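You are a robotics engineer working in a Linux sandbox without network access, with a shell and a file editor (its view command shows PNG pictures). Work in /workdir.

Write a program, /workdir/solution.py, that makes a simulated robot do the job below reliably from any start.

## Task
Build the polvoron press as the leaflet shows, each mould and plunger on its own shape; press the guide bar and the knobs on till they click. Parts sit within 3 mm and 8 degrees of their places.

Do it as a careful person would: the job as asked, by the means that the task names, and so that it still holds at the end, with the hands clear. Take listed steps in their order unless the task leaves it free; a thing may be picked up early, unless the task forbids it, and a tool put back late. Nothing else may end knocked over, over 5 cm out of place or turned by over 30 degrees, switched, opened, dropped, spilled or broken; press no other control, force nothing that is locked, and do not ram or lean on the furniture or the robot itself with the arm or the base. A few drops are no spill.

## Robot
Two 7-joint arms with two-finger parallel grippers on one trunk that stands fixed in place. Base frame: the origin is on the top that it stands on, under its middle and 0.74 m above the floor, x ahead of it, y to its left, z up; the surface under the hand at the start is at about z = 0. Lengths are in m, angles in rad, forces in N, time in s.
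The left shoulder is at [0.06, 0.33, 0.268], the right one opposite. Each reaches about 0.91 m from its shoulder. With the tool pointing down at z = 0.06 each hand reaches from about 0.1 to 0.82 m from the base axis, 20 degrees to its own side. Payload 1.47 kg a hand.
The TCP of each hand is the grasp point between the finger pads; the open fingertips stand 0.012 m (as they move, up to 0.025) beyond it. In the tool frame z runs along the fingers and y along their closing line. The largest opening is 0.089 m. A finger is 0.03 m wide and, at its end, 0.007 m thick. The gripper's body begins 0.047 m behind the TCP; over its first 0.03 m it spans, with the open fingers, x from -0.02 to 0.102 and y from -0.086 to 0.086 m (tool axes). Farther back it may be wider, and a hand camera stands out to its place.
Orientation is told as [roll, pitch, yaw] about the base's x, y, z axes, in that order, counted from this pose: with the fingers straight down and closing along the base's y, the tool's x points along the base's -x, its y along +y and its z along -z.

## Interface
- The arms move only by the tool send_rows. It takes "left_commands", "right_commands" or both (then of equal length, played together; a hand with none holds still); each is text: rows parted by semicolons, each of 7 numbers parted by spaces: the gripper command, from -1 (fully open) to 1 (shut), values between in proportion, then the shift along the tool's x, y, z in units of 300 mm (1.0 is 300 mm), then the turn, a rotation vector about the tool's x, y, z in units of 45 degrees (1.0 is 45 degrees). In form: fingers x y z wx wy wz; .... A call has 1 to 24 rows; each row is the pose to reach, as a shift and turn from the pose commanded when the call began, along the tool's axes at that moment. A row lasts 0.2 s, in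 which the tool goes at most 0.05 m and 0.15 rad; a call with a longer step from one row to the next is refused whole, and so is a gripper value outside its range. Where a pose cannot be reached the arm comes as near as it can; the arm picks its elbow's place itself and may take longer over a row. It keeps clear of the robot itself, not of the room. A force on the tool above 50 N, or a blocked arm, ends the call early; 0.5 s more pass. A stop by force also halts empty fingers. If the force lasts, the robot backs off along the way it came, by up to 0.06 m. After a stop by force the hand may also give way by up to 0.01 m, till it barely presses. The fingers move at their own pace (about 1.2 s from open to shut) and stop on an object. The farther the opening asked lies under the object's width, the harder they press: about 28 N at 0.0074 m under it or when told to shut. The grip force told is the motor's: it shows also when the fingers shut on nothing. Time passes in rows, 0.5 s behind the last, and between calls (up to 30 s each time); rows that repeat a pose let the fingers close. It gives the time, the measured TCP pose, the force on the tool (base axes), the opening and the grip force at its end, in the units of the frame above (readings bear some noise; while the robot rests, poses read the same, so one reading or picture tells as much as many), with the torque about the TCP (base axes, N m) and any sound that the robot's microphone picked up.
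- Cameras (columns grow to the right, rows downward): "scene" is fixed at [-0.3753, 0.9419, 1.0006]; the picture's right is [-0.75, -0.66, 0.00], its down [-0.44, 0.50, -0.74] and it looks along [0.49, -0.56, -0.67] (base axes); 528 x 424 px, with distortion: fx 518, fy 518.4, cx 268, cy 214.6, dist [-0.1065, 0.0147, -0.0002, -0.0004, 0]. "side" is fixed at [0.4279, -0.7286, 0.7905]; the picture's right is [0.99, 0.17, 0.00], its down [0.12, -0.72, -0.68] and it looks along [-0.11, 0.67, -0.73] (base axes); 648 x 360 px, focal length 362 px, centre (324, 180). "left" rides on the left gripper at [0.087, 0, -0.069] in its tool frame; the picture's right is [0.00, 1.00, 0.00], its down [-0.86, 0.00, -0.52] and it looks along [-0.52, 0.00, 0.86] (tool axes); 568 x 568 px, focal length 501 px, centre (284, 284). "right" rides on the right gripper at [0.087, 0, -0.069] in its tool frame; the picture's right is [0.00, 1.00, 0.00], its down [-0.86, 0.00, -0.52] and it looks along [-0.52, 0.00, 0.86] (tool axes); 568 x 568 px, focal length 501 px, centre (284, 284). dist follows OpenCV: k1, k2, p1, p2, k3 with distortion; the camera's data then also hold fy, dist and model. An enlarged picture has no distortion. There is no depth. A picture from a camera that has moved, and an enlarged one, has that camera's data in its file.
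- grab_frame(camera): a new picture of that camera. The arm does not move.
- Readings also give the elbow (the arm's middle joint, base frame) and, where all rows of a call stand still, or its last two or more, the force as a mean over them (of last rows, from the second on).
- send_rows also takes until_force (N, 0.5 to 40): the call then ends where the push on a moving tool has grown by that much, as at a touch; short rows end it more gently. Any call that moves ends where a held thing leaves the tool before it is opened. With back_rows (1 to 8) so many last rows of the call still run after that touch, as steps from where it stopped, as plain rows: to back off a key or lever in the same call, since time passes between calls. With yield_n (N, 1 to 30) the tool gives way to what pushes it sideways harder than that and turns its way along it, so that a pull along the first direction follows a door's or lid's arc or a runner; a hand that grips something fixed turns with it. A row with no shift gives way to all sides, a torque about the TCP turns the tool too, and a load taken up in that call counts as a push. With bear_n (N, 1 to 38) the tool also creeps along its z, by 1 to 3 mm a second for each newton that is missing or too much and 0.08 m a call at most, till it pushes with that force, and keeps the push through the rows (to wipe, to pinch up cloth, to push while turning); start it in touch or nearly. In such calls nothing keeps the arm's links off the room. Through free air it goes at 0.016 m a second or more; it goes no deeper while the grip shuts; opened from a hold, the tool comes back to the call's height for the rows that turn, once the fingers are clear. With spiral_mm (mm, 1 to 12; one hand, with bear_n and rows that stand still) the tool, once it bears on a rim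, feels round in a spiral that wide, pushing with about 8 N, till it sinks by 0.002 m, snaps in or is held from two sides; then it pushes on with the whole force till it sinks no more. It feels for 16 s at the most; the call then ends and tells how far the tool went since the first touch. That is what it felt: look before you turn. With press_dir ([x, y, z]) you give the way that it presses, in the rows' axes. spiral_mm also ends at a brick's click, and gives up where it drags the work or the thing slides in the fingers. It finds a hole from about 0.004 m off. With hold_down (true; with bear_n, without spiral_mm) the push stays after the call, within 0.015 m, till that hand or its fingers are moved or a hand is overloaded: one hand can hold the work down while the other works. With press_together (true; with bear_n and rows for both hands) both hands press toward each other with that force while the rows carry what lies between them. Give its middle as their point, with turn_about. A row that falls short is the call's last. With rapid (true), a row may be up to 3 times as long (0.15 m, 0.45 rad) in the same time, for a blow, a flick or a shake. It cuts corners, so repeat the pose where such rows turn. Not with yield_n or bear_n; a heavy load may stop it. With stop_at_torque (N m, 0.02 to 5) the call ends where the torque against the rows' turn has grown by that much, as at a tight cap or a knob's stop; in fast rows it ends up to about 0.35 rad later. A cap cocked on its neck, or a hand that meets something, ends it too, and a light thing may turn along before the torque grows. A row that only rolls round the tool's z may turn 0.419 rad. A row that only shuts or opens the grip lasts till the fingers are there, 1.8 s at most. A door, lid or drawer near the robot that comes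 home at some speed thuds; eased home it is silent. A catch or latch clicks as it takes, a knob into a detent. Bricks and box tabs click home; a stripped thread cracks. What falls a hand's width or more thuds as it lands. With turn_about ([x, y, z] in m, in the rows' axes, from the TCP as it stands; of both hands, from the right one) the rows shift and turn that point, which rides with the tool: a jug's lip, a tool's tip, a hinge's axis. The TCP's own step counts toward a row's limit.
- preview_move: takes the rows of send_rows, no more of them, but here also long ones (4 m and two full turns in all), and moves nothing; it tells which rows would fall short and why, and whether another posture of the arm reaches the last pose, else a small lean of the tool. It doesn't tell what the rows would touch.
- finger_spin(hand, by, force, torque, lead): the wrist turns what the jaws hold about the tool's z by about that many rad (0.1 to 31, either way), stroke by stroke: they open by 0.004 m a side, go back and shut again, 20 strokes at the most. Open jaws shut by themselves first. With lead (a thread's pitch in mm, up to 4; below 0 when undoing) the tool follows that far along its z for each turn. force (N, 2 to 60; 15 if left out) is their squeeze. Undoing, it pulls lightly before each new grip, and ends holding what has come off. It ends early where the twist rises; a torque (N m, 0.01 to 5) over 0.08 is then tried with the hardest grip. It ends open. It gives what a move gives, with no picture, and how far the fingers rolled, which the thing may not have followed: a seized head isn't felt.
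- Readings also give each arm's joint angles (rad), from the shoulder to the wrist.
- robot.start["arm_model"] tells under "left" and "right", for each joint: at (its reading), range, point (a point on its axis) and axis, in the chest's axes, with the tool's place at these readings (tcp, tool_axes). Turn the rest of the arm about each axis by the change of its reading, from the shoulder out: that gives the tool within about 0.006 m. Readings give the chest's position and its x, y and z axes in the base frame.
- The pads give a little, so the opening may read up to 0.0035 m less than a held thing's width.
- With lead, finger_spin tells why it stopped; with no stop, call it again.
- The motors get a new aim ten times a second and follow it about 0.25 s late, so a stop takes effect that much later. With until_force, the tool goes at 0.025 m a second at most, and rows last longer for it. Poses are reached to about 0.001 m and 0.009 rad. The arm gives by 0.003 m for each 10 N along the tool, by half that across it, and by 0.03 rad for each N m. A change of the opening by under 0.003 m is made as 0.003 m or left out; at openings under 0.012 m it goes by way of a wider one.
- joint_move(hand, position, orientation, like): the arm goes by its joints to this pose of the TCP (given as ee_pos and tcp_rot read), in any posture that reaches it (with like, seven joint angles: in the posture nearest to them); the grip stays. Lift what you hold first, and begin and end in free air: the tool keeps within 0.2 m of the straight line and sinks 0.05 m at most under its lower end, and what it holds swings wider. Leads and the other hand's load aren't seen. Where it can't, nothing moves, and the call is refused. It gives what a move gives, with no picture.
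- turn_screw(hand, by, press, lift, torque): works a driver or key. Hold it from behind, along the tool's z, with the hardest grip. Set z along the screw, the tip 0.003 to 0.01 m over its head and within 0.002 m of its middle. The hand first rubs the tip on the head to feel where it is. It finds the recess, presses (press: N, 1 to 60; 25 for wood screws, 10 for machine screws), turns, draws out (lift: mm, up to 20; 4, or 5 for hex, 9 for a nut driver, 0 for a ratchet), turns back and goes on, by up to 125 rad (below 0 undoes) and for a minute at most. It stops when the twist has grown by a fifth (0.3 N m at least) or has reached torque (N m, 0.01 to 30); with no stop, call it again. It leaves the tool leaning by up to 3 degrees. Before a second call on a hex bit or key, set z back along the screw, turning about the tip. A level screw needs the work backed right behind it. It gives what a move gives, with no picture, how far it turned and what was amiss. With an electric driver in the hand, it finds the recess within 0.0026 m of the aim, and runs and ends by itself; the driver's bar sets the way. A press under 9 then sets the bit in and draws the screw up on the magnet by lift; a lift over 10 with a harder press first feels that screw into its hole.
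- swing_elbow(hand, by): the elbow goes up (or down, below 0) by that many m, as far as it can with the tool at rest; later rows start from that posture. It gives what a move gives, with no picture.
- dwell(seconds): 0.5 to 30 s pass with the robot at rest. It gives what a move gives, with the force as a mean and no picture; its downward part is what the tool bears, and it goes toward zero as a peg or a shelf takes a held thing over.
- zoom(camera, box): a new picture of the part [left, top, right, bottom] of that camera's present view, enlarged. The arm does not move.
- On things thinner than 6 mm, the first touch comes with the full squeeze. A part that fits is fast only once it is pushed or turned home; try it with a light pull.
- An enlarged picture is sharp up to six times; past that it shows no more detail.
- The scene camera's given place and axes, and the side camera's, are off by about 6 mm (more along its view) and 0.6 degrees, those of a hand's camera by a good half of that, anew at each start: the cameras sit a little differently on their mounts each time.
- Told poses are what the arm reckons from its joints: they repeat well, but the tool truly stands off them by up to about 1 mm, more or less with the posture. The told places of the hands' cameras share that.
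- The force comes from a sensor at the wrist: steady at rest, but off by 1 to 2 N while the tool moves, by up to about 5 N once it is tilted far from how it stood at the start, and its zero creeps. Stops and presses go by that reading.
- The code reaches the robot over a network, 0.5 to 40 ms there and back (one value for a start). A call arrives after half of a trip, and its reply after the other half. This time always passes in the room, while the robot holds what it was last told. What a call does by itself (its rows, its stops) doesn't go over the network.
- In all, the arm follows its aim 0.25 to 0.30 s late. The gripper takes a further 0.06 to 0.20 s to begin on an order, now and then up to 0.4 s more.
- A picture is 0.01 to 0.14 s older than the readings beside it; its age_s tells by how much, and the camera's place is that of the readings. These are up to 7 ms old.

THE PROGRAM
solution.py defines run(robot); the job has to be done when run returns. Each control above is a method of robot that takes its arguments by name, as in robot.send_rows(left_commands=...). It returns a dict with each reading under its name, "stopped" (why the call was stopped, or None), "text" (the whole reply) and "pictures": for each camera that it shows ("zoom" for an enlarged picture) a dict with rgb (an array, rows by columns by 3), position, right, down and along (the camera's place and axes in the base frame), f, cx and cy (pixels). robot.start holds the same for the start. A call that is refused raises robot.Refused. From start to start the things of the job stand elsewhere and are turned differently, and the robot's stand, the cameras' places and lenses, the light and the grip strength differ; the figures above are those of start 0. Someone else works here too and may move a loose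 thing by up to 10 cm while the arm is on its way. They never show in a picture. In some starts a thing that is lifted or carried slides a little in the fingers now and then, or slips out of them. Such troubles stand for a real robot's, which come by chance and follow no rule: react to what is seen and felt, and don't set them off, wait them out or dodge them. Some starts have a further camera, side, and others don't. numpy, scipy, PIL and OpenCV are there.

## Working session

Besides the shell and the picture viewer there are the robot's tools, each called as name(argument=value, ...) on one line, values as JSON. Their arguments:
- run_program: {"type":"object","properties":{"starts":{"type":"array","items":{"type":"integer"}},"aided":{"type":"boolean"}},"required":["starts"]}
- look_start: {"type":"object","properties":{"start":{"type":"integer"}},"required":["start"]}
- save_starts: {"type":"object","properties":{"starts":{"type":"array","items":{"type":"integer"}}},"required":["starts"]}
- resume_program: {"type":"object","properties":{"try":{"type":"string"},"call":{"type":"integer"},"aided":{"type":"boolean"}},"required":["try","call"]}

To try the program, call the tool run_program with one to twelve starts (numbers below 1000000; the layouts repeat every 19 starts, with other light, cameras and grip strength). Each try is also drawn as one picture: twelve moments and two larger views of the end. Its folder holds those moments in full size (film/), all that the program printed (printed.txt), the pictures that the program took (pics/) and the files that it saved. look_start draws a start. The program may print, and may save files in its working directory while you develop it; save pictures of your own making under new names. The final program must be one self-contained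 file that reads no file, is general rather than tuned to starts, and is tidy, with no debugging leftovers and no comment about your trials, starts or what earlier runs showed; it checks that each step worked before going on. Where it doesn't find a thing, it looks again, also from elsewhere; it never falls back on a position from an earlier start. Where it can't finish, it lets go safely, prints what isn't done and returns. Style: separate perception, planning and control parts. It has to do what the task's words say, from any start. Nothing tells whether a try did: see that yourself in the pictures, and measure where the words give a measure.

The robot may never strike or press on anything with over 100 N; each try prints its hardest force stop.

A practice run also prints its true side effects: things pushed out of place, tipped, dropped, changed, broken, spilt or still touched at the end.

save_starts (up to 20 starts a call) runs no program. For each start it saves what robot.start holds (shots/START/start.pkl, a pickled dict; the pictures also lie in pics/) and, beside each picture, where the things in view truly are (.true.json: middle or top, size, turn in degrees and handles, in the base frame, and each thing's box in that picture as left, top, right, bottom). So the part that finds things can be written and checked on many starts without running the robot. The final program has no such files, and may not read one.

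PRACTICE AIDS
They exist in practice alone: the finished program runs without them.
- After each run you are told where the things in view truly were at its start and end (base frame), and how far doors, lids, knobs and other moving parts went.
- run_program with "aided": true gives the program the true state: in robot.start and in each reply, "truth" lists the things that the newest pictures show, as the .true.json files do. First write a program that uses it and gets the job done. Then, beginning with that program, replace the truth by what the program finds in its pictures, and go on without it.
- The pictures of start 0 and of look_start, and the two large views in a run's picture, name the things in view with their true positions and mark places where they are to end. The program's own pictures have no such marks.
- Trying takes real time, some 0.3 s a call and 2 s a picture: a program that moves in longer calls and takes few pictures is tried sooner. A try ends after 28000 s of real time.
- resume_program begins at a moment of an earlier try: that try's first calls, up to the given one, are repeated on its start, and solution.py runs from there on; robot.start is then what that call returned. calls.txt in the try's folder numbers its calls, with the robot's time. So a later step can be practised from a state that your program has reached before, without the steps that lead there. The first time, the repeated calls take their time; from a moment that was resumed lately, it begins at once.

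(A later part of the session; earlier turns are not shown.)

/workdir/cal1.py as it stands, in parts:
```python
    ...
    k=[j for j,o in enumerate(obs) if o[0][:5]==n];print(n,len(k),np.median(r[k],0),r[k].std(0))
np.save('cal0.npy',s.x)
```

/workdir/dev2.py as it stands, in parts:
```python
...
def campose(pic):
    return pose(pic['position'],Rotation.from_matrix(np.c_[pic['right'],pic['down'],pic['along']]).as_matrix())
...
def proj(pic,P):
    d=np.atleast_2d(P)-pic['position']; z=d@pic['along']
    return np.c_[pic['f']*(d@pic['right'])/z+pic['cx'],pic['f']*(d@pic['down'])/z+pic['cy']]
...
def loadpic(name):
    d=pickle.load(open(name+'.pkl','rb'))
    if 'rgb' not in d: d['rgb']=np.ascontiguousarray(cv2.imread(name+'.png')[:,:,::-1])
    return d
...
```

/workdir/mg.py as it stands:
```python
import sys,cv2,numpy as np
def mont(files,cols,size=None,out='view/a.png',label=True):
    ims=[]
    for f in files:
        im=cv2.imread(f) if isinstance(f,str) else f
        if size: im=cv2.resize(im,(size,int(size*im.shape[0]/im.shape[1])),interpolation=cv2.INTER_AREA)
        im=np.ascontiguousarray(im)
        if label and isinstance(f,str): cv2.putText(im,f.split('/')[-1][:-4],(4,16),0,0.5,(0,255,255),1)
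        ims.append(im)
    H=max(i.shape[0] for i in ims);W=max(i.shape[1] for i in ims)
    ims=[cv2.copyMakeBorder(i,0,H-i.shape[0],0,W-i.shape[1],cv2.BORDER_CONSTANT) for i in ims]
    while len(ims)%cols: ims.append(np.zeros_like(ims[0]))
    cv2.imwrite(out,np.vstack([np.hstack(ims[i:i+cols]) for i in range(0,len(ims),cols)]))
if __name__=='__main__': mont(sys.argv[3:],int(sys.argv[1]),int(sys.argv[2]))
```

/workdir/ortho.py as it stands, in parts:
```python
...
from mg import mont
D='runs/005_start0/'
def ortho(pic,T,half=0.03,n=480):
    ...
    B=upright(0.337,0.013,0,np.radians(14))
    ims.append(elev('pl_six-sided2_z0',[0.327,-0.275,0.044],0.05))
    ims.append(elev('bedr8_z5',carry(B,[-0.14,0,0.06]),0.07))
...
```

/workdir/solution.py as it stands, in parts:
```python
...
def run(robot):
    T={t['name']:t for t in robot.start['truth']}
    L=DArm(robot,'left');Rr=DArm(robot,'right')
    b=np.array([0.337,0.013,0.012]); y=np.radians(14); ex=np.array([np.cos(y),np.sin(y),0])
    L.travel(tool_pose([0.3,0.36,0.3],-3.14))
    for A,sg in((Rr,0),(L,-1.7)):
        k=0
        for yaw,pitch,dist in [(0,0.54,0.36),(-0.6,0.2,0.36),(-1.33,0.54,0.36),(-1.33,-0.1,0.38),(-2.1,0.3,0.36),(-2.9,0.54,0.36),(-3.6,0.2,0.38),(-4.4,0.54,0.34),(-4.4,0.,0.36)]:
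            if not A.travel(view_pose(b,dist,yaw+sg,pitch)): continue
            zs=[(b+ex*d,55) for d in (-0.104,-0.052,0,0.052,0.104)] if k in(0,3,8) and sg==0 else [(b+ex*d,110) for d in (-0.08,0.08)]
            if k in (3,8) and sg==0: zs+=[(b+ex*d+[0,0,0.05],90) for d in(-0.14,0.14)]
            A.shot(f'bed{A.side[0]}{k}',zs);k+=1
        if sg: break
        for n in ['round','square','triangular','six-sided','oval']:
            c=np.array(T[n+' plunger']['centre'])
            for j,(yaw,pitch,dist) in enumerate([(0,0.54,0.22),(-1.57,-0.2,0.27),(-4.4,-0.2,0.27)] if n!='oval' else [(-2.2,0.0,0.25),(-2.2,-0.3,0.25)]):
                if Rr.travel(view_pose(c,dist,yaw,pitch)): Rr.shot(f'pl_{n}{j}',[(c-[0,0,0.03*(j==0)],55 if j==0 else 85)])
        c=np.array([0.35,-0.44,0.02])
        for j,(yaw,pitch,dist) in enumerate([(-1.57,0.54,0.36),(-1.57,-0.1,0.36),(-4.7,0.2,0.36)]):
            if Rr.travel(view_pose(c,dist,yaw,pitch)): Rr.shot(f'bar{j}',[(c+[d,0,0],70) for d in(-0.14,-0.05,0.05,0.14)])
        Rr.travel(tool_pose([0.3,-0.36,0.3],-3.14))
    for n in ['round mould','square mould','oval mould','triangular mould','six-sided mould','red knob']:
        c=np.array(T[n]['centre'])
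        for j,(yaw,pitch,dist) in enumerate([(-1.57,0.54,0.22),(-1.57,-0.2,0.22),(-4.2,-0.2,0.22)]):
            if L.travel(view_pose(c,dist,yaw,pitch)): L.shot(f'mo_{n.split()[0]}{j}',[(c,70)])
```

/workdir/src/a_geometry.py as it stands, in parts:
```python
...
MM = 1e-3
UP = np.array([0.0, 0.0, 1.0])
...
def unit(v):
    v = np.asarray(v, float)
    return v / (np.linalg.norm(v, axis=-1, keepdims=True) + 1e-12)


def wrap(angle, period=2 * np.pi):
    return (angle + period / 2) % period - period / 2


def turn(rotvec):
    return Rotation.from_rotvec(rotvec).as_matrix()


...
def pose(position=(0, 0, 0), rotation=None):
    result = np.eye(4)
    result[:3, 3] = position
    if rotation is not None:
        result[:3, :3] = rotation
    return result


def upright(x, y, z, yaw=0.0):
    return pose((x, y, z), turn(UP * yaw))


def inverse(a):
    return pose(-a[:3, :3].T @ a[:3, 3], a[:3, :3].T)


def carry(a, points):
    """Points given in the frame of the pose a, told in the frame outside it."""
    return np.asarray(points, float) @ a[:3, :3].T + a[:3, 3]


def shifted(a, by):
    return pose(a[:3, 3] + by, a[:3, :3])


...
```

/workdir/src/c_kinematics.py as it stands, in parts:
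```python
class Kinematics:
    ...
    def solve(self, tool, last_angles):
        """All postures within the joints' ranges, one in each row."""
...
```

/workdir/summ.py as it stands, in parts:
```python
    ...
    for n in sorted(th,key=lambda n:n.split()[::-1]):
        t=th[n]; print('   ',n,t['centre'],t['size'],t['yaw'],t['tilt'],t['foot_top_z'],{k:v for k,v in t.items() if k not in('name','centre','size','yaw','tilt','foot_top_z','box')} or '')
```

View /workdir/view/a.png

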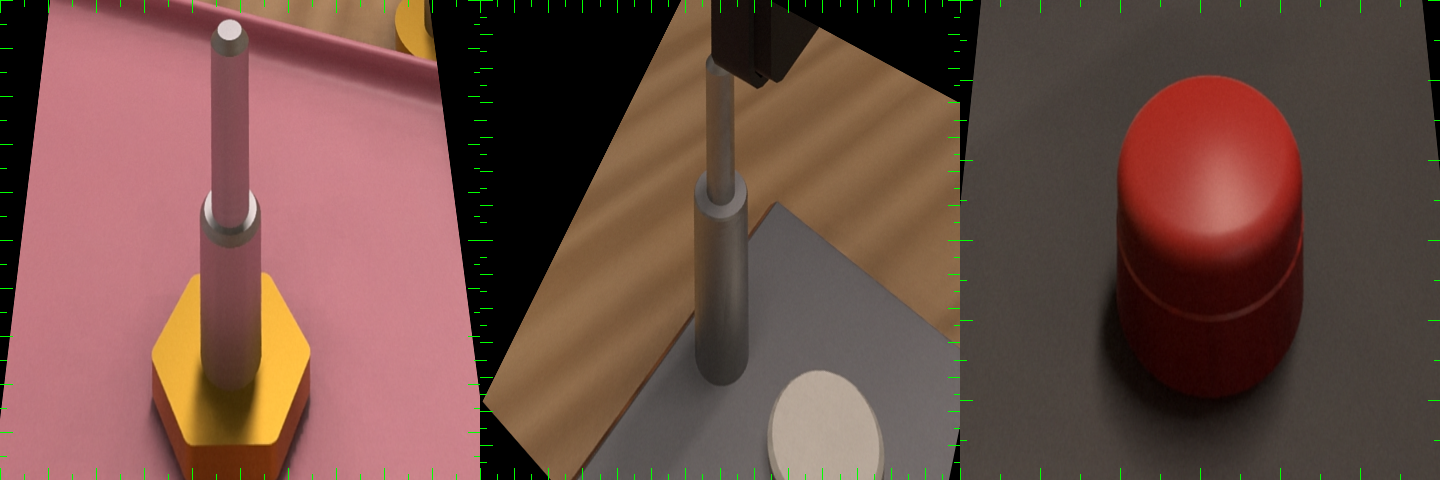

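```bash
cd /workdir; cat > src/b1_shapes.py <<'E'
@dataclass(frozen=True)
class Shape:
    """A convex outline: a regular polygon with round corners, a circle or an ellipse."""
    name: str
    sides: int
    inradius: float
    corner: float = 0.0
    first_side: float = 0.0
    long_radius: float = 0.0

    @property
    def period(self):
        """The smallest turn that maps the outline onto itself; 0 for a circle."""
        return 2 * np.pi / self.sides if self.sides else (np.pi if self.long_radius else 0.0)

    def outline(self, grow=0.0, count=48):
        """Evenly spaced points on the outline moved outward by grow, with their normals."""
        angles = np.linspace(0, 2 * np.pi, 361) + self.first_side + 1e-4
        normals = np.c_[np.cos(angles), np.sin(angles)]
        if self.sides:
            facing = angles - wrap(angles - self.first_side - self.period / 2, self.period)
            radius = max(self.corner + grow, 0.0)
            core = (self.inradius + grow - radius) / np.cos(np.pi / self.sides)
            points = core * np.c_[np.cos(facing), np.sin(facing)] + radius * normals
        else:
            radii = np.array([self.inradius, self.long_radius or self.inradius])
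            points = radii ** 2 * normals / np.linalg.norm(radii * normals, axis=1, keepdims=True) + grow * normals
        length = np.r_[0, np.cumsum(np.linalg.norm(np.diff(points, axis=0), axis=1))]
        stations = (np.arange(count) + 0.5) * length[-1] / count
        points, normals = (np.c_[np.interp(stations, length, v[:, 0]), np.interp(stations, length, v[:, 1])]
                           for v in (points, normals))
        return points, unit(normals)


def circle(radius):
    return Shape("circle", 0, radius)


class Model:
    """What a thing looks like: sampled edges, upright rods, and convex solids that hide them."""

    def __init__(self):
        self.points, self.tangents, self.weights = np.zeros((0, 3)), np.zeros((0, 3)), np.zeros(0)
        self.rods, self.solids = [], []

    def _add(self, points, tangents, weight):
        self.points = np.vstack([self.points, points])
        self.tangents = np.vstack([self.tangents, tangents])
        self.weights = np.r_[self.weights, np.full(len(points), weight)]
        return self

    def loop(self, shape, z, grow=0.0, at=(0, 0), count=48, weight=1.0):
        points, normals = shape.outline(grow, count)
        return self._add(np.c_[points + at, np.full(count, z)], np.cross(UP, np.c_[normals, np.zeros(count)]), weight)

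    def line(self, start, end, count, weight=1.0):
        start, end = np.array(start, float), np.array(end, float)
        points = start + np.outer((np.arange(count) + 0.5) / count, end - start)
        return self._add(points, np.tile(unit(end - start), (count, 1)), weight)

    def rectangle(self, half_x, half_y, z, spacing, weight=1.0):
        corners = [(half_x, half_y, z), (-half_x, half_y, z), (-half_x, -half_y, z), (half_x, -half_y, z)]
        for i, start in enumerate(corners):
            self.line(start, corners[(i + 1) % 4], int(2 * (half_y if i % 2 else half_x) / spacing) + 3, weight)
        return self

    def prism(self, shape, low, high, grow=0.0, at=(0, 0)):
        points, normals = shape.outline(grow, 24)
        faces = np.vstack([np.c_[normals, np.zeros(24)], UP, -UP])
        self.solids.append((faces, np.r_[((points + at) * normals).sum(1), high, -low]))
        return self

    def box(self, low, high):
        self.solids.append((np.vstack([np.eye(3), -np.eye(3)]), np.r_[high, np.negative(low)]))
        return self

    def rod(self, radius, low, high, at=(0, 0), weight=1.0):
        self.rods.append((np.array(at, float), radius, low, high, weight))
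        return self.prism(circle(radius), low, high, at=at)

    def edges(self, eye):
        """Points, tangents and weights of all edges, with the outlines of the rods as seen from eye."""
        seen = Model()._add(self.points, self.tangents, 1.0)
        seen.weights = self.weights
        for at, radius, low, high, weight in self.rods:
            toward = eye[:2] - at
            distance = np.linalg.norm(toward)
            if distance > 1.5 * radius:
                for sign in (1, -1):
                    angle = np.arctan2(toward[1], toward[0]) + sign * np.arccos(radius / distance)
                    foot = at + radius * np.array([np.cos(angle), np.sin(angle)])
                    seen.line([*foot, low], [*foot, high], int((high - low) / (3 * MM)) + 2, weight)
        return seen.points, seen.tangents, seen.weights

    def hides(self, points, eye, margin=-0.4 * MM):
        """Which points lie behind or inside one of the solids, each grown by margin."""
        hidden = np.zeros(len(points), bool)
        for faces, offsets in self.solids:
            room = offsets + margin - points @ faces.T
            rate = (eye - points) @ faces.T
            rate = np.where(np.abs(rate) < 1e-12, 1e-12, rate)
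            enter = np.where(rate < 0, room / rate, 0).max(1, initial=0)
            leave = np.where(rate > 0, room / rate, 1).min(1, initial=1)
            hidden |= enter < leave
        return hidden
E
cat > geo.py <<'E'
exec(open('dev2.py').read());exec(open('src/b1_shapes.py').read())
import glob
from mg import mont
class V:
    def __init__(s,name):
        s.name=name;s.pic=p=loadpic(name);s.told=campose(p);s.f=float(p['f']);s.c=np.array([p['cx'],p['cy']],float)-0.5
        s.tone=np.log(p['rgb'].astype(np.float32)+20);s.b={}
    def px(s,P): return P[:,:2]/P[:,2:]*s.f+s.c
    def blur(s,l):
        if l not in s.b: s.b[l]=cv2.GaussianBlur(s.tone,(0,0),0.7*2**l)
        return s.b[l]
    def find(s,u,n,reach):
        step=max(0.5,reach/12);im=s.blur(int(max(0,np.round(np.log2(step)))))
        k=int(np.ceil(reach/step))+2;t=np.arange(-k,k+1)*step;tan=np.c_[-n[:,1],n[:,0]];prof=0
        for a in(-2,0,2):
            q=(u[:,None]+t[None,:,None]*n[:,None]+a*max(1,step)*tan[:,None]).astype(np.float32)
            prof=prof+cv2.remap(im,q[...,0],q[...,1],cv2.INTER_LINEAR,borderMode=cv2.BORDER_REPLICATE)/3
        g=np.linalg.norm(prof[:,2:]-prof[:,:-2],axis=2)*max(1,1/step)
        t=t[1:-1];peak=(g[:,1:-1]>=g[:,:-2])&(g[:,1:-1]>g[:,2:])
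        sc=np.minimum(g[:,1:-1],0.25)*peak*np.exp(-0.5*(t[1:-1]/(0.6*reach))**2)
        j=sc.argmax(1)+1;i=np.arange(len(u));a,b,c=g[i,j-1],g[i,j],g[i,j+1]
        return t[j]+step*np.clip(0.5*(a-c)/(a-2*b+c-1e-9),-1,1),b*(sc.max(1)>0)
def gfit(views,build,x0,prior,reaches,names=None):
    """build(x)->(model, [camera_from_model per view])"""
    x=np.array(x0,float);x0=x.copy();prior=np.array(prior,float)
    for reach in reaches:
        M,Cs=build(x);data=[]
        for v,C in zip(views,Cs):
            eye=inverse(C)[:3,3];P,T,W=M.edges(eye);Pc=carry(C,P);u=v.px(Pc);t=v.px(carry(C,P+1e-4*T))-u
            ok=~M.hides(P,eye)&(u.min(1)>4)&(u.max(1)<563)&(v.pic['rgb'][np.clip(u[:,1],0,567).astype(int),np.clip(u[:,0],0,567).astype(int)].max(1)>0)
            if ok.sum()<3: data.append(None);continue
            n=unit(np.c_[t[:,1],-t[:,0]])[ok];sc=Pc[ok,2]/v.f
            d,g=v.find(u[ok],n,max(1.5,reach*MM/np.median(sc)))
            data.append((ok,n,u[ok]+d[:,None]*n,sc,W[ok]*np.clip((g-0.02)/0.08,0,1)/np.maximum(sc/MM,0.15)**2,eye))
        def res(x):
            M,Cs=build(x)
            return np.concatenate([((v.px(carry(C,M.edges(d[5])[0][d[0]]))-d[2])*d[1]).sum(1)*d[3]/MM for v,C,d in zip(views,Cs,data) if d])
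        w0=np.concatenate([d[4] for d in data if d]);r=res(x)
        J=np.stack([(res(x+e*1e-3)-r)/1e-3 for e in np.eye(len(x))],1);dx=np.zeros(len(x))
        for it in range(8):
            e=r+J@dx;w=w0/(1+(e/(0.2*reach))**2)**2
            dx=-np.linalg.solve(J.T@(w[:,None]*J)+np.diag(1/prior**2),J.T@(w*r)+(x-x0)/prior**2)
        x=x+dx
    print('median abs res',np.median(np.abs(e[w0>0])),len(e))
    if names: print({n:round(float(a),2) for n,a in zip(names,x)})
    return x
def draw(v,M,C,size=None):
    im=v.pic['rgb'][:,:,::-1].copy();eye=inverse(C)[:3,3];P,T,W=M.edges(eye);ok=~M.hides(P,eye)
    for u in v.px(carry(C,P[ok])): cv2.circle(im,tuple(np.round(u*16).astype(int)),18,(0,255,0),-1,cv2.LINE_AA,4)
    return im
def twist(a): return pose(a[:3]*MM,turn(a[3:]*5*MM))
E
cat > geo_bed.py <<'E'
exec(open('geo.py').read())
D='runs/005_start0/';cal=np.load('cal0.npy')
Mr=pose(cal[0:3]*MM,turn(cal[3:6]*MM));Ml=pose(cal[6:9]*MM,turn(cal[9:12]*MM))
B=upright(0.337,0.013,0,np.radians(14))@upright(-0.001,-0.0003,0,np.radians(-0.86))
groups=['bedr0','bedr3','bedr8','bedr1','bedr5','bedl3','bedl8','bedl2']
views=[V(f[:-4]) for g in groups for f in sorted(glob.glob(D+g+'*.pkl'))]
gi=[groups.index(v.name[len(D):][:5]) for v in views]
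P=dict(plate_x=154,plate_y=47,doty=-36,dotr=6,boss=4,ch=1,post=140,R1=8,R2=4,z1=74,z2=109,cone=3,R3=2,
 rr=15.5,sq=14,sqc=3,oa=12.5,ob=20.5,tr=11.3,trc=3,hx=15,hxc=3,try_=0,tpx=0)
names=list(P)
def model(p):
    p={k:v*MM for k,v in zip(names,p)};z=0.020;M=Model()
    shapes=[circle(p['rr']),Shape('s',4,p['sq'],p['sqc']),Shape('o',0,p['oa'],long_radius=p['ob']),Shape('t',3,p['tr'],p['trc'],-np.pi/2),Shape('h',6,p['hx'],p['hxc'])]
    M.rectangle(p['plate_x'],p['plate_y'],z,0.008,0.3)
    for i,s in enumerate(shapes):
        at=np.array([(i-2)*0.052+(i==3)*p['tpx'],(i==3)*p['try_']])
        M.loop(circle(p['dotr']),z,at=(at[0],p['doty']),count=24)
        M.loop(s,z+p['boss'],-p['ch'],at).loop(s,z,0,at).prism(s,z,z+p['boss']-p['ch'],0,at).prism(s,z,z+p['boss'],-p['ch'],at)
    for sx in(-1,1):
        at=(sx*p['post'],0)
        M.rod(p['R1'],z,z+0.05,at).loop(circle(p['R1']),z,at=at,count=24).loop(circle(p['R1']),p['z1'],at=at,count=24).rod(p['R2'],0.0745,0.1045,at).loop(circle(p['R3']),p['z2'],at=at,count=12).loop(circle(p['R2']),p['z2']-p['cone'],at=at,count=16)
    return M
n=len(P)
import functools
mc=functools.lru_cache(4)(model)
def build(x):
    return mc(tuple(x[:n])),[inverse(v.told@(Mr if 'bedr' in v.name else Ml))@B@twist(x[n+6*g:n+6*g+6]) for v,g in zip(views,gi)]
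x=np.r_[list(P.values()),np.zeros(6*len(groups))]
x=gfit(views,build,x,[3]*len(x),[3,2,1.5,1,.7,.5,.4],names)
print(x[n:].reshape(-1,6))
M,Cs=build(x);sel=[i for i,v in enumerate(views) if v.name[len(D):] in('bedr3_z1','bedr3_z3','bedr0_z4','bedr0_z2','bedr3_z5','bedr8_z6')]
mont([draw(views[i],M,Cs[i]) for i in sel],3,500)
E
time python3 geo_bed.py
```

```text
median abs res 0.13180802761903887 13559
{'plate_x': 157.22, 'plate_y': 48.11, 'doty': -35.97, 'dotr': 5.92, 'boss': 4.81, 'ch': 1.36, 'post': 141.51, 'R1': 8.07, 'R2': 4.05, 'z1': 73.37, 'z2': 112.01, 'cone': 2.77, 'R3': 2.28, 'rr': 15.61, 'sq': 14.06, 'sqc': 3.66, 'oa': 12.61, 'ob': 20.59, 'tr': 11.6, 'trc': 3.64, 'hx': 15.07, 'hxc': 2.9, 'try_': -0.01, 'tpx': -0.01}
[[ 0.208 -0.462 -8.153 -1.261  0.528  0.127]
 [ 0.502 -5.635 -6.324 -0.348 -0.398 -0.205]
 [ 0.041  4.443 -6.688 -0.12   0.002 -0.217]
 [ 2.404 -2.369 -7.628 -0.324  0.324 -0.263]
 [ 0.221  0.023 -8.058  1.341 -0.383  0.081]
 [-4.208  0.807 -5.549  0.3   -0.17  -0.069]
 [ 3.978  0.355 -5.526 -0.577  0.71   0.006]
 [ 0.566  0.68  -6.975  0.733 -0.441  0.092]]
real	0m10.045s
user	0m10.240s
sys	0m0.471s
```

View /workdir/view/a.png

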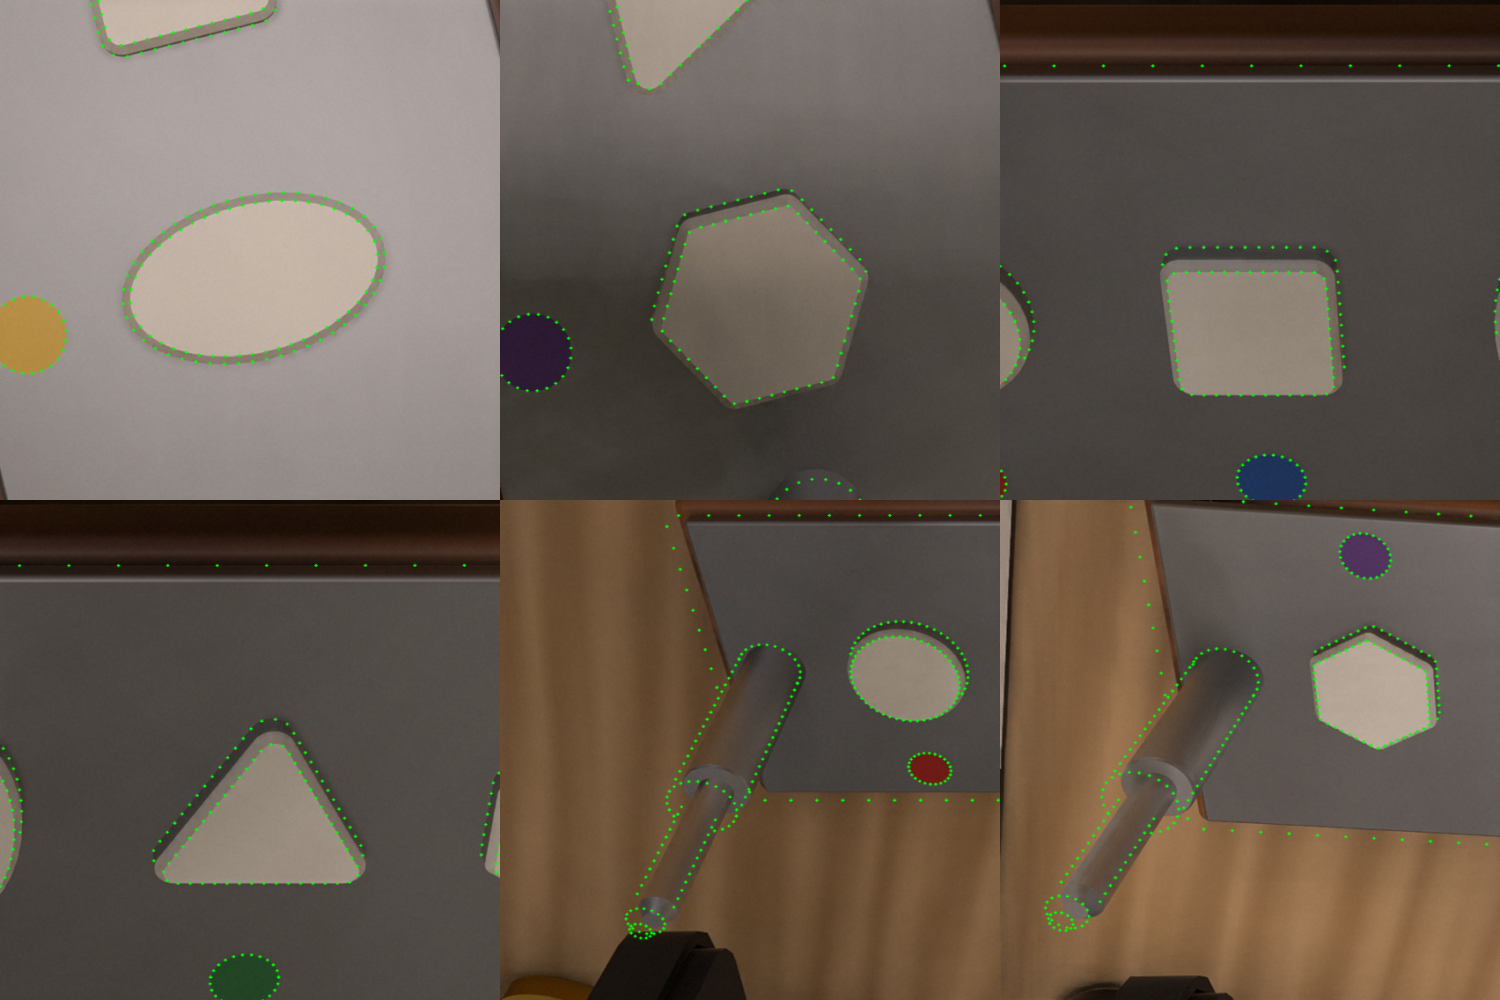

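```bash
cd /workdir; sed -i 's/plate_x=154,plate_y=47/plate_x=153,plate_y=46/; s/boss=4,ch=1,post=140,R1=8,R2=4,z1=74,z2=109/boss=5,ch=1.3,post=139,R1=8,R2=4,z1=72,z2=113/; s/tr=11.3,trc=3/tr=11.6,trc=3.6/; s/^x=np.r_\[list(P.values()),np.zeros(6\*len(groups))\]/x=np.r_[list(P.values()),np.ravel([[0.2,-.46,-8.15,-1.26,.53,.13],[.5,-5.6,-6.3,-.35,-.4,-.2],[.04,4.44,-6.7,-.12,0,-.2],[2.4,-2.4,-7.6,-.3,.3,-.26],[.2,0,-8,1.3,-.4,.08],[-4.2,.8,-5.5,.3,-.17,-.07],[4,.35,-5.5,-.58,.7,0],[.57,.68,-7,.73,-.44,.09]])]/; s/\[3,2,1.5,1,.7,.5,.4\]/[2,2,2,1.5,1.5,1,1,.7,.7,.5,.4]/' geo_bed.py; sed -i "s/'bedr3_z1','bedr3_z3','bedr0_z4','bedr0_z2','bedr3_z5'/'bedr8_z5','bedr3_z5'/" geo_bed.py; python3 geo_bed.py
```

```text
median abs res 0.10284189056812038 13528
{'plate_x': 152.05, 'plate_y': 45.62, 'doty': -35.98, 'dotr': 5.92, 'boss': 4.82, 'ch': 1.36, 'post': 139.97, 'R1': 7.99, 'R2': 4.17, 'z1': 68.5, 'z2': 112.4, 'cone': 6.56, 'R3': 2.48, 'rr': 15.6, 'sq': 14.06, 'sqc': 3.65, 'oa': 12.6, 'ob': 20.59, 'tr': 11.6, 'trc': 3.64, 'hx': 15.07, 'hxc': 2.89, 'try_': -0.01, 'tpx': -0.01}
[[ 0.208 -0.462 -8.183 -1.28   0.522  0.127]
 [ 0.502 -5.612 -6.33  -0.147 -0.417 -0.202]
 [ 0.038  4.465 -6.699  0.015  0.04  -0.202]
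 [ 2.387 -2.339 -7.592 -0.185  0.386 -0.273]
 [ 0.217  0.027 -8.065  1.365 -0.325  0.088]
 [-4.312  0.689 -5.693 -0.748  0.087  0.074]
 [ 4.21   0.488 -5.881  0.523  0.182  0.062]
 [ 0.568  0.682 -6.982  0.77  -0.438  0.087]]
```

View /workdir/view/a.png

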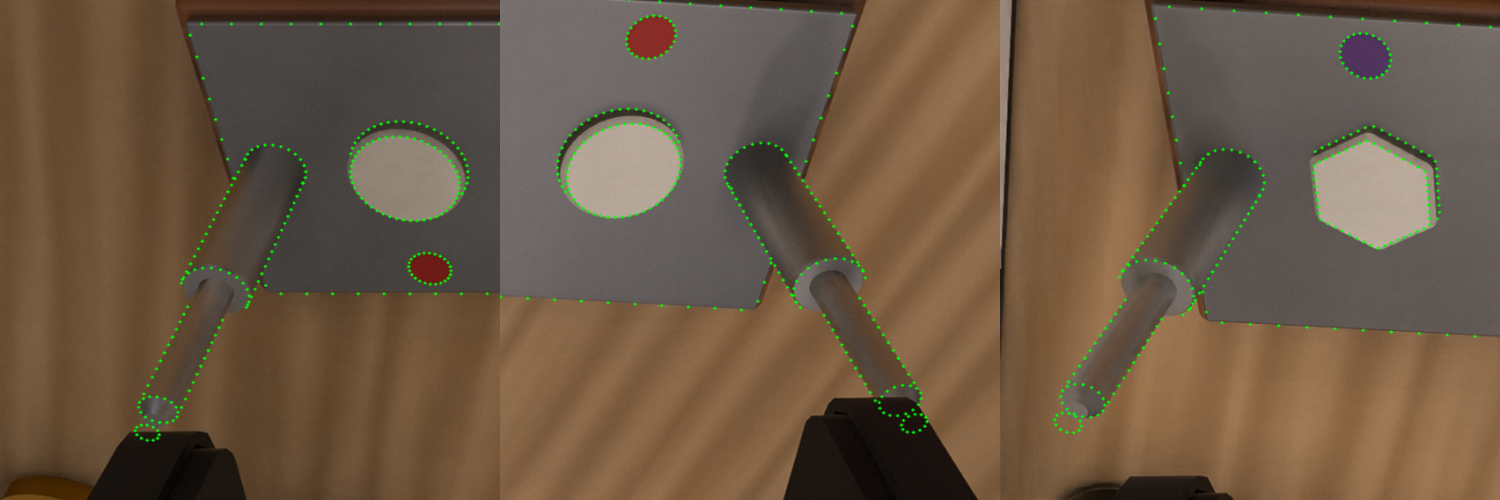

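```bash
cd /workdir; cat > geo_bed2.py <<'E'
src=open('geo_bed.py').read().split("n=len(P)")[0]
exec(src)
P.update(plate_x=152,plate_y=45.7,dotr=5.92,boss=4.82,ch=1.36,post=140,z1=68.6,z2=109,cone=3.3,R3=2.2,rr=15.6,sq=14.06,sqc=3.65,oa=12.6,ob=20.6,tr=11.6,trc=3.64,hx=15.07,hxc=2.9)
M=model(list(P.values()))
groups=[f'bed{s}{k}' for s in 'rl' for k in range(9)]
B=upright(0.337,0.013,0,np.radians(13.6))
views=[V(f[:-4]) for g in groups for f in sorted(glob.glob(D+g+'*.pkl'))]
gi=[groups.index(v.name[len(D):][:5]) for v in views]
def build(x):
    Bx=B@upright(x[12]*MM,x[13]*MM,x[15]*MM,x[14]*5*MM)
    Ms=[twist(x[:6]),twist(x[6:12])]
    return M,[inverse(v.told@inverse(MOUNT)@twist(x[16+6*g:22+6*g])@MOUNT@Ms[g//9])@Bx for v,g in zip(views,gi)]
x=np.zeros(16+6*18);x[:3]=[0.5,-2,0];x[6:9]=[2,-2,-3]
x=gfit(views,build,x,np.r_[[2,2,2,1,1,1]*2,5,5,5,0.3,[.4,.4,.4,.2,.2,.2]*18]*0.3,[4,3,2,1.5,1,.7,.5,.4])
print(x[:12].reshape(2,6),x[12:16]);print(x[16:].reshape(-1,6))
np.save('cal1.npy',x[:12])
E
time python3 geo_bed2.py
```

```text
median abs res 0.13920838748858122 29634
[[-1.472 -2.695  0.111  1.033  0.155  0.231]
 [ 0.736 -2.557 -3.6    0.323 -0.151  0.652]] [-0.581 -0.186  1.49  -0.037]
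[[ 0.033  0.236 -0.112 -0.071  0.007 -0.014]
 [ 0.337 -0.052  0.084  0.028  0.114 -0.036]
 [ 0.101 -0.03   0.16  -0.008  0.048  0.025]
 [-0.285  0.336 -0.065 -0.107 -0.093 -0.047]
 [ 0.162 -0.409  0.037  0.117  0.046  0.032]
 [ 0.15  -0.285  0.074  0.079  0.054  0.03 ]
 [ 0.064 -0.306  0.065  0.097  0.029  0.024]
 [-0.207  0.22  -0.139 -0.076 -0.069 -0.015]
 [-0.332  0.213 -0.088 -0.075 -0.099 -0.004]
 [-0.214  0.13  -0.01  -0.05  -0.059  0.012]
 [-0.187  0.118 -0.125 -0.045 -0.061  0.022]
 [-0.127  0.332 -0.075 -0.094 -0.049 -0.035]
 [ 0.194 -0.115  0.042  0.015  0.06  -0.018]
 [ 0.152  0.172  0.101 -0.062  0.052  0.009]
 [ 0.228 -0.051  0.074  0.028  0.074 -0.006]
 [ 0.055 -0.218 -0.005  0.068  0.011  0.031]
 [-0.116 -0.023 -0.028  0.015 -0.037 -0.015]
 [ 0.045 -0.397  0.015  0.111  0.018  0.02 ]]
real	0m26.652s
user	0m28.022s
sys	0m0.636s
```

```bash
cd /workdir; cat > geo_parts.py <<'E'
exec(open('geo.py').read())
import functools,json
D='runs/005_start0/';cal=np.load('cal1.npy');Mr,Ml=twist(cal[:6]),twist(cal[6:])
TR={t['name']:t for t in json.load(open('shots/0/pics/000_side.true.json'))['things']}
SH=dict(round=circle(.0156),square=Shape('s',4,.01406,.00365),oval=Shape('o',0,.0126,long_radius=.0206),triangular=Shape('t',3,.0116,.00364,-np.pi/2),**{'six-sided':Shape('h',6,.01507,.0029)})
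ims=[]
def job(files,P,model,T,Mc,reaches=[2,1.5,1,.7,.5,.4],show=(),tp=0.5):
    views=[V(f) for f in files];names=list(P);n=len(P);mc=functools.lru_cache(4)(lambda p:model({k:v*MM for k,v in zip(names,p)}))
    gs=sorted({f.split('_z')[0] for f in files});gi=[gs.index(f.split('_z')[0]) for f in files]
    def build(x):
        return mc(tuple(x[:n])),[inverse(v.told@Mc)@shifted(T@upright(x[n]*MM,x[n+1]*MM,0,x[n+2]*0.02),x[n+3+3*g:n+6+3*g]*MM) for v,g in zip(views,gi)]
    x=np.r_[list(P.values()),np.zeros(3+3*len(gs))]
    x=gfit(views,build,x,np.r_[[1]*n,2,2,2,[tp*0.1]*3*len(gs)],reaches,names);print('   ',x[n:])
    M,Cs=build(x)
    for i in show: ims.append(draw(views[i],M,Cs[i]))
def at(name): t=TR[name];return upright(*t['centre'][:2],t['foot_top_z'][0],np.radians(t['yaw']))
for k,s in SH.items():
    job([D+f'mo_{k}{j}_z0' for j in range(3)],dict(out=3.6,inn=1.5,h=24,bore=0.4,chz=2),
      lambda p:Model().loop(s,p['h'],p['out']).loop(s,p['h'],p['inn']).loop(s,0,p['out']).loop(s,p['h']-p['chz'],p['bore']).prism(s,0,0.02,p['out']),at(k+' mould'),Ml,show=[1]*(k=='triangular'))
for k,s in SH.items():
    def m(p):
        M=Model().loop(s,p['h'],p['g']).loop(s,0,p['g']).prism(s,0,p['h'],p['g'])
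        M.rod(p['R1'],0.0101,0.0401).loop(circle(p['R1']),p['h'],count=24).loop(circle(p['R1']),p['z1'],count=24).loop(circle(p['R1b']),p['z1b'],count=24)
        M.rod(p['R2'],0.0441,0.0741).loop(circle(p['R2']),p['z2'],count=16).loop(circle(p['R3']),p['z3'],count=16)
        return M
    job([D+f'pl_{k}{j}_z0' for j in range(3 if k!='oval' else 2)],dict(g=0,h=8,R1=6.5,z1=40.5,R1b=5.5,z1b=42,R2=4,z2=75,R3=2.5,z3=78),m,at(k+' plunger'),Mr,show=[2]*(k in('square','six-sided')))
job([D+f'mo_red{j}_z0' for j in range(3)],dict(R=12,z0=0,zg=9.5,z1=15,R2=11,z2=17.5),lambda p:Model().rod(p['R'],0.001,0.0151).loop(circle(p['R']),p['z0']).loop(circle(p['R']),p['zg']).loop(circle(p['R']),p['z1']).loop(circle(p['R2']),p['z2']).prism(circle(p['R2']),0,p['z2']),at('red knob'),Ml,show=[0,1])
mont(ims,5,380)
for j in range(3):
    v=V(D+f'bar{j}');print(proj(v.pic,[[0.21,-0.44,0.025],[0.35,-0.44,0.025]]))
E
time python3 geo_parts.py
```

```text
median abs res 0.03974205277221127 480
{'out': 3.49, 'inn': 1.31, 'h': 24.2, 'bore': 0.32, 'chz': 1.58}
    [ 0.454 -0.913  0.    -0.159  0.109  0.     0.019 -0.097  0.098  0.139 -0.012 -0.084]
median abs res 0.03183858960808669 481
{'out': 3.49, 'inn': 1.31, 'h': 23.94, 'bore': 0.32, 'chz': 1.6}
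    [ 0.857 -0.591  0.315 -0.162  0.088  0.01   0.054 -0.087  0.074  0.107 -0.001 -0.058]
median abs res 0.027303656231622654 480
{'out': 3.52, 'inn': 1.3, 'h': 23.84, 'bore': 0.33, 'chz': 1.58}
    [-0.062  0.99   0.414 -0.118 -0.08   0.004  0.004  0.008 -0.013  0.113  0.072  0.004]
median abs res 0.08575124121924085 492
{'out': 2.45, 'inn': 2.45, 'h': 23.95, 'bore': 0.4, 'chz': 2.71}
    [-0.196 -0.191 -0.138  0.017 -0.033 -0.     0.002  0.021 -0.021 -0.019  0.013  0.022]
median abs res 0.02523454157827572 481
{'out': 3.51, 'inn': 1.31, 'h': 23.89, 'bore': 0.33, 'chz': 1.63}
    [-0.368  1.024  0.595 -0.1    0.064 -0.002  0.131 -0.029  0.019 -0.032 -0.035 -0.004]
median abs res 0.08265332261909247 530
{'g': -0.17, 'h': 9.7, 'R1': 6.46, 'z1': 39.14, 'R1b': 5.52, 'z1b': 40.7, 'R2': 3.98, 'z2': 76.16, 'R3': 2.55, 'z3': 78.48}
    [ 0.672 -0.162  0.    -0.076 -0.024 -0.003  0.021  0.003 -0.003  0.055  0.021  0.004]
median abs res 0.05868784356196656 532
{'g': -0.2, 'h': 9.78, 'R1': 6.47, 'z1': 39.14, 'R1b': 5.51, 'z1b': 40.72, 'R2': 3.99, 'z2': 76.19, 'R3': 2.53, 'z3': 78.49}
    [-0.358 -0.909  0.323 -0.015 -0.021  0.001  0.102  0.022 -0.02  -0.087 -0.001  0.022]
median abs res 0.08874008621371722 344
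{'g': -0.24, 'h': 8.74, 'R1': 6.5, 'z1': 38.36, 'R1b': 5.74, 'z1b': 42.23, 'R2': 4.08, 'z2': 74.46, 'R3': 2.47, 'z3': 77.94}
    [-0.927  0.46  -0.401 -0.041  0.024  0.001  0.04  -0.024 -0.002]
median abs res 0.12693767149435048 571
{'g': -0.38, 'h': 7.31, 'R1': 6.74, 'z1': 40.82, 'R1b': 6.02, 'z1b': 41.98, 'R2': 3.56, 'z2': 74.5, 'R3': 2.76, 'z3': 78.56}
    [ 0.158 -0.442 -3.741 -0.002  0.003 -0.     0.009  0.001  0.    -0.008 -0.004 -0.002]
median abs res 0.08431691395185044 532
{'g': -0.21, 'h': 9.6, 'R1': 6.47, 'z1': 38.93, 'R1b': 5.51, 'z1b': 40.63, 'R2': 3.97, 'z2': 76.04, 'R3': 2.53, 'z3': 78.33}
    [-0.243 -0.033  0.426 -0.038 -0.01   0.002  0.054  0.006 -0.008 -0.016  0.004  0.007]
median abs res 0.0684802846410365 454
{'R': 11.84, 'z0': 0.16, 'zg': 9.22, 'z1': 15.97, 'R2': 11.84, 'z2': 15.98}
    [-0.377 -1.003 -0.    -0.022  0.047 -0.001  0.033 -0.018  0.018 -0.011 -0.029 -0.019]
[[ 87.35  283.621]
 [285.015 283.996]]
[[ 87.069 287.824]
 [284.345 287.724]]
[[479.559 287.99 ]
 [282.734 285.099]]
real	0m2.103s
user	0m2.202s
sys	0m0.100s
```

View /workdir/view/a.png

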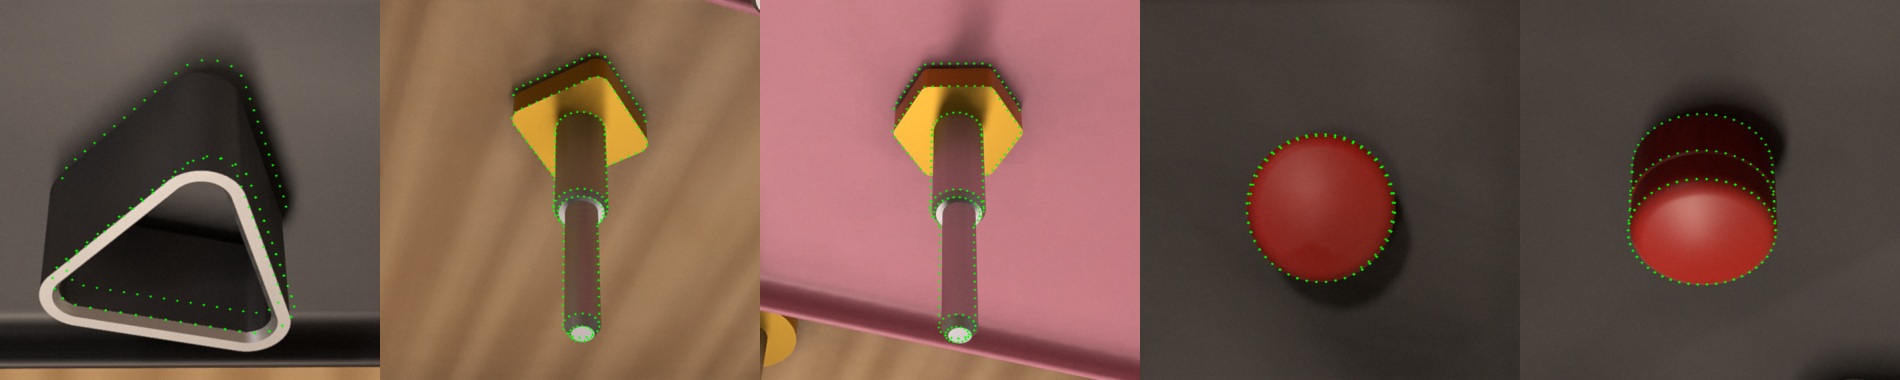

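```bash
cd /workdir; cat > geo_parts2.py <<'E'
exec(open('geo_parts.py').read().split('for k,s in SH.items():')[0])
k='triangular';s=SH[k];off=upright(0,-0.004,0)
job([D+f'mo_{k}{j}_z0' for j in range(3)],dict(out=3.5,inn=1.3,h=24,bore=0.4,chz=1.6),
      lambda p:Model().loop(s,p['h'],p['out']).loop(s,p['h'],p['inn']).loop(s,0,p['out']).loop(s,p['h']-p['chz'],p['bore']).prism(s,0,0.02,p['out']),at(k+' mould')@off,Ml,show=[1])
job([D+f'pl_{k}{j}_z0' for j in range(3)],dict(g=-0.2,h=9.7,b=1),lambda p:Model().loop(s,p['h'],p['g']).loop(s,p['b'],p['g']).prism(s,0,p['h'],p['g']).rod(0.0065,0.01,0.039).rod(0.004,0.042,0.076),at(k+' plunger')@off,Mr,show=[2])
def m(p):
    M=Model().rectangle(p['hx'],p['hy'],p['h'],0.004).rectangle(p['hx'],p['hy'],0,0.004).box([-p['hx'],-p['hy'],0],[p['hx'],p['hy'],p['h']])
    for i in range(-2,3): M.loop(circle(p['r']),p['h'],at=(i*p['pitch'],0),count=24)
    for i in (-1,1): M.loop(circle(p['rp']),p['h'],at=(i*p['post'],0),count=24)
    return M
job([D+f'bar{j}_z{i}' for j in range(3) for i in range(4)],dict(hx=151,hy=13,h=12,r=4.8,rp=4.4,pitch=52,post=140),m,upright(0.356,-0.442,0.013,0),Mr,[4,3,3,2,1.5,1,.7,.5,.4],show=[0,4,11],tp=5)
mont(ims,5,380)
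E
time python3 geo_parts2.py
```

```text
median abs res 0.033216079446300964 491
{'out': 3.51, 'inn': 1.3, 'h': 23.99, 'bore': 0.31, 'chz': 1.57}
    [-1.169 -0.014 -0.167 -0.021 -0.035  0.009  0.046  0.018 -0.019 -0.026  0.017  0.019]
median abs res 0.05840893203514731 331
{'g': -0.15, 'h': 9.23, 'b': 1.53}
    [-0.03   0.552  0.668  0.038 -0.009  0.002  0.011  0.012 -0.009 -0.049 -0.004  0.007]Traceback (most recent call last):
  File "/workdir/geo_parts2.py", line 11, in <module>
    job([D+f'bar{j}_z{i}' for j in range(3) for i in range(4)],dict(hx=151,hy=13,h=12,r=4.8,rp=4.4,pitch=52,post=140),m,upright(0.356,-0.442,0.013,0),Mr,[4,3,3,2,1.5,1,.7,.5,.4],show=[0,4,11],tp=5)
    ~~~^^^^^^^^^^^^^^^^^^^^^^^^^^^^^^^^^^^^^^^^^^^^^^^^^^^^^^^^^^^^^^^^^^^^^^^^^^^^^^^^^^^^^^^^^^^^^^^^^^^^^^^^^^^^^^^^^^^^^^^^^^^^^^^^^^^^^^^^^^^^^^^^^^^^^^^^^^^^^^^^^^^^^^^^^^^^^^^^^^^^^^^^^^^^^^
  File "<string>", line 13, in job
  File "<string>", line 39, in gfit
  File "<string>", line 37, in res
IndexError: boolean index did not match indexed array along axis 0; size of axis is 512 but size of corresponding boolean axis is 508

real	0m0.883s
user	0m1.001s
sys	0m0.081s
```

View /workdir/view/a.png

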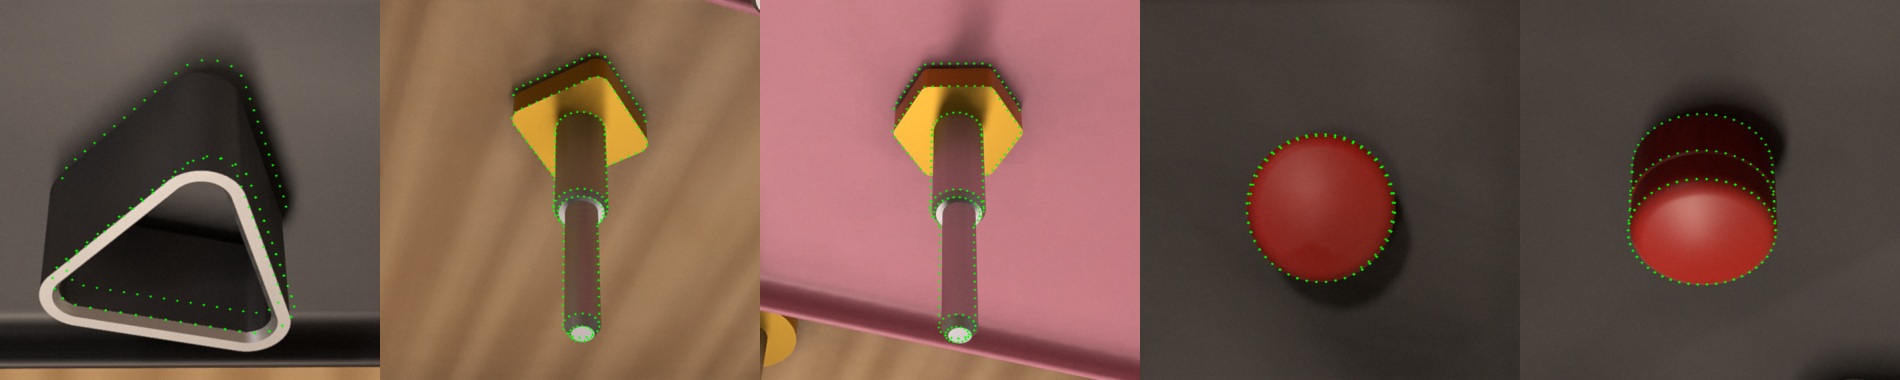

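```bash
cd /workdir; sed -i "s/p\['h'\],0.004)/p['h'],0.0047)/; s/p\['hy'\],0,0.004)/p['hy'],0,0.0047)/; s/.rectangle(p\['hx'\],p\['hy'\],p\['h'\],0.0047)/.rectangle(p['hx'],p['hy'],p['h'],0.0047)/" geo_parts2.py; python3 geo_parts2.py 2>&1 | tail -3
```

```text
median abs res 0.16334718951451577 1142
{'hx': 148.34, 'hy': 13.35, 'h': 19.7, 'r': 6.97, 'rp': 6.34, 'pitch': 50.07, 'post': 137.47}
    [-0.001  1.368  0.292 -0.194  0.238 -0.48  -0.275  1.671 -0.852  0.469 -1.823 -0.921]
```

View /workdir/view/a.png

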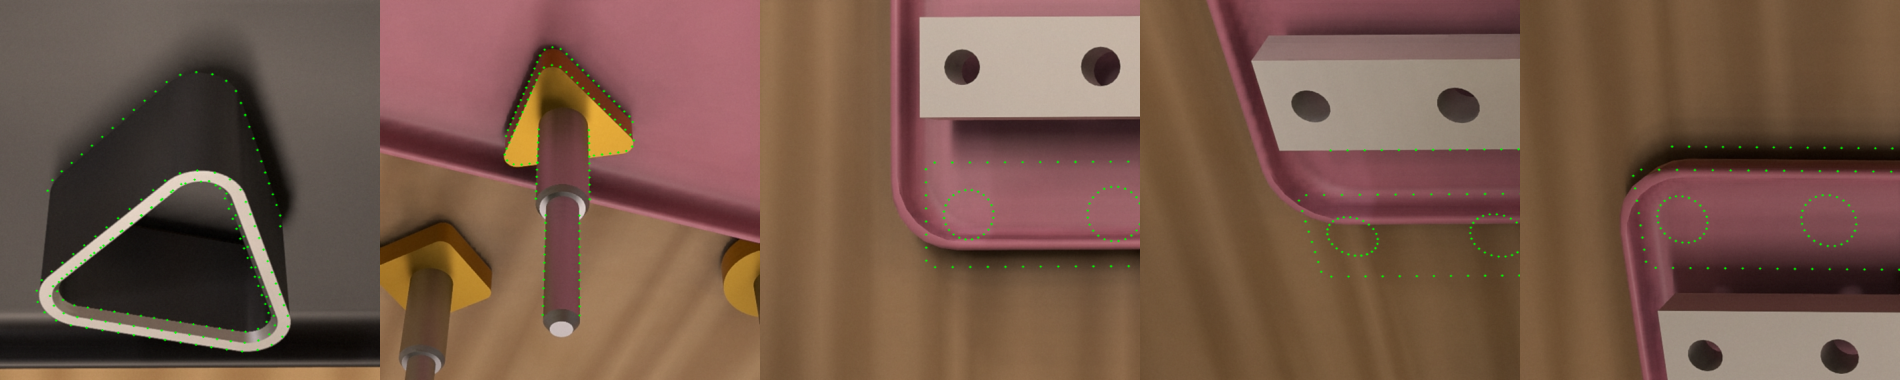

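```bash
cd /workdir; sed -i "s/upright(0.356,-0.442,0.013,0)/upright(0.3545,-0.4025,0.013,0)/; s/,tp=5)/,tp=1)/" geo_parts2.py; python3 geo_parts2.py 2>&1 | tail -3
```

```text
median abs res 0.03307896309094062 1140
{'hx': 150.74, 'hy': 13.01, 'h': 14.3, 'r': 5.04, 'rp': 4.55, 'pitch': 51.9, 'post': 139.7}
    [ 0.04   0.334  0.282 -0.097 -0.123 -0.009  0.063 -0.018 -0.053  0.034  0.142  0.117]
```

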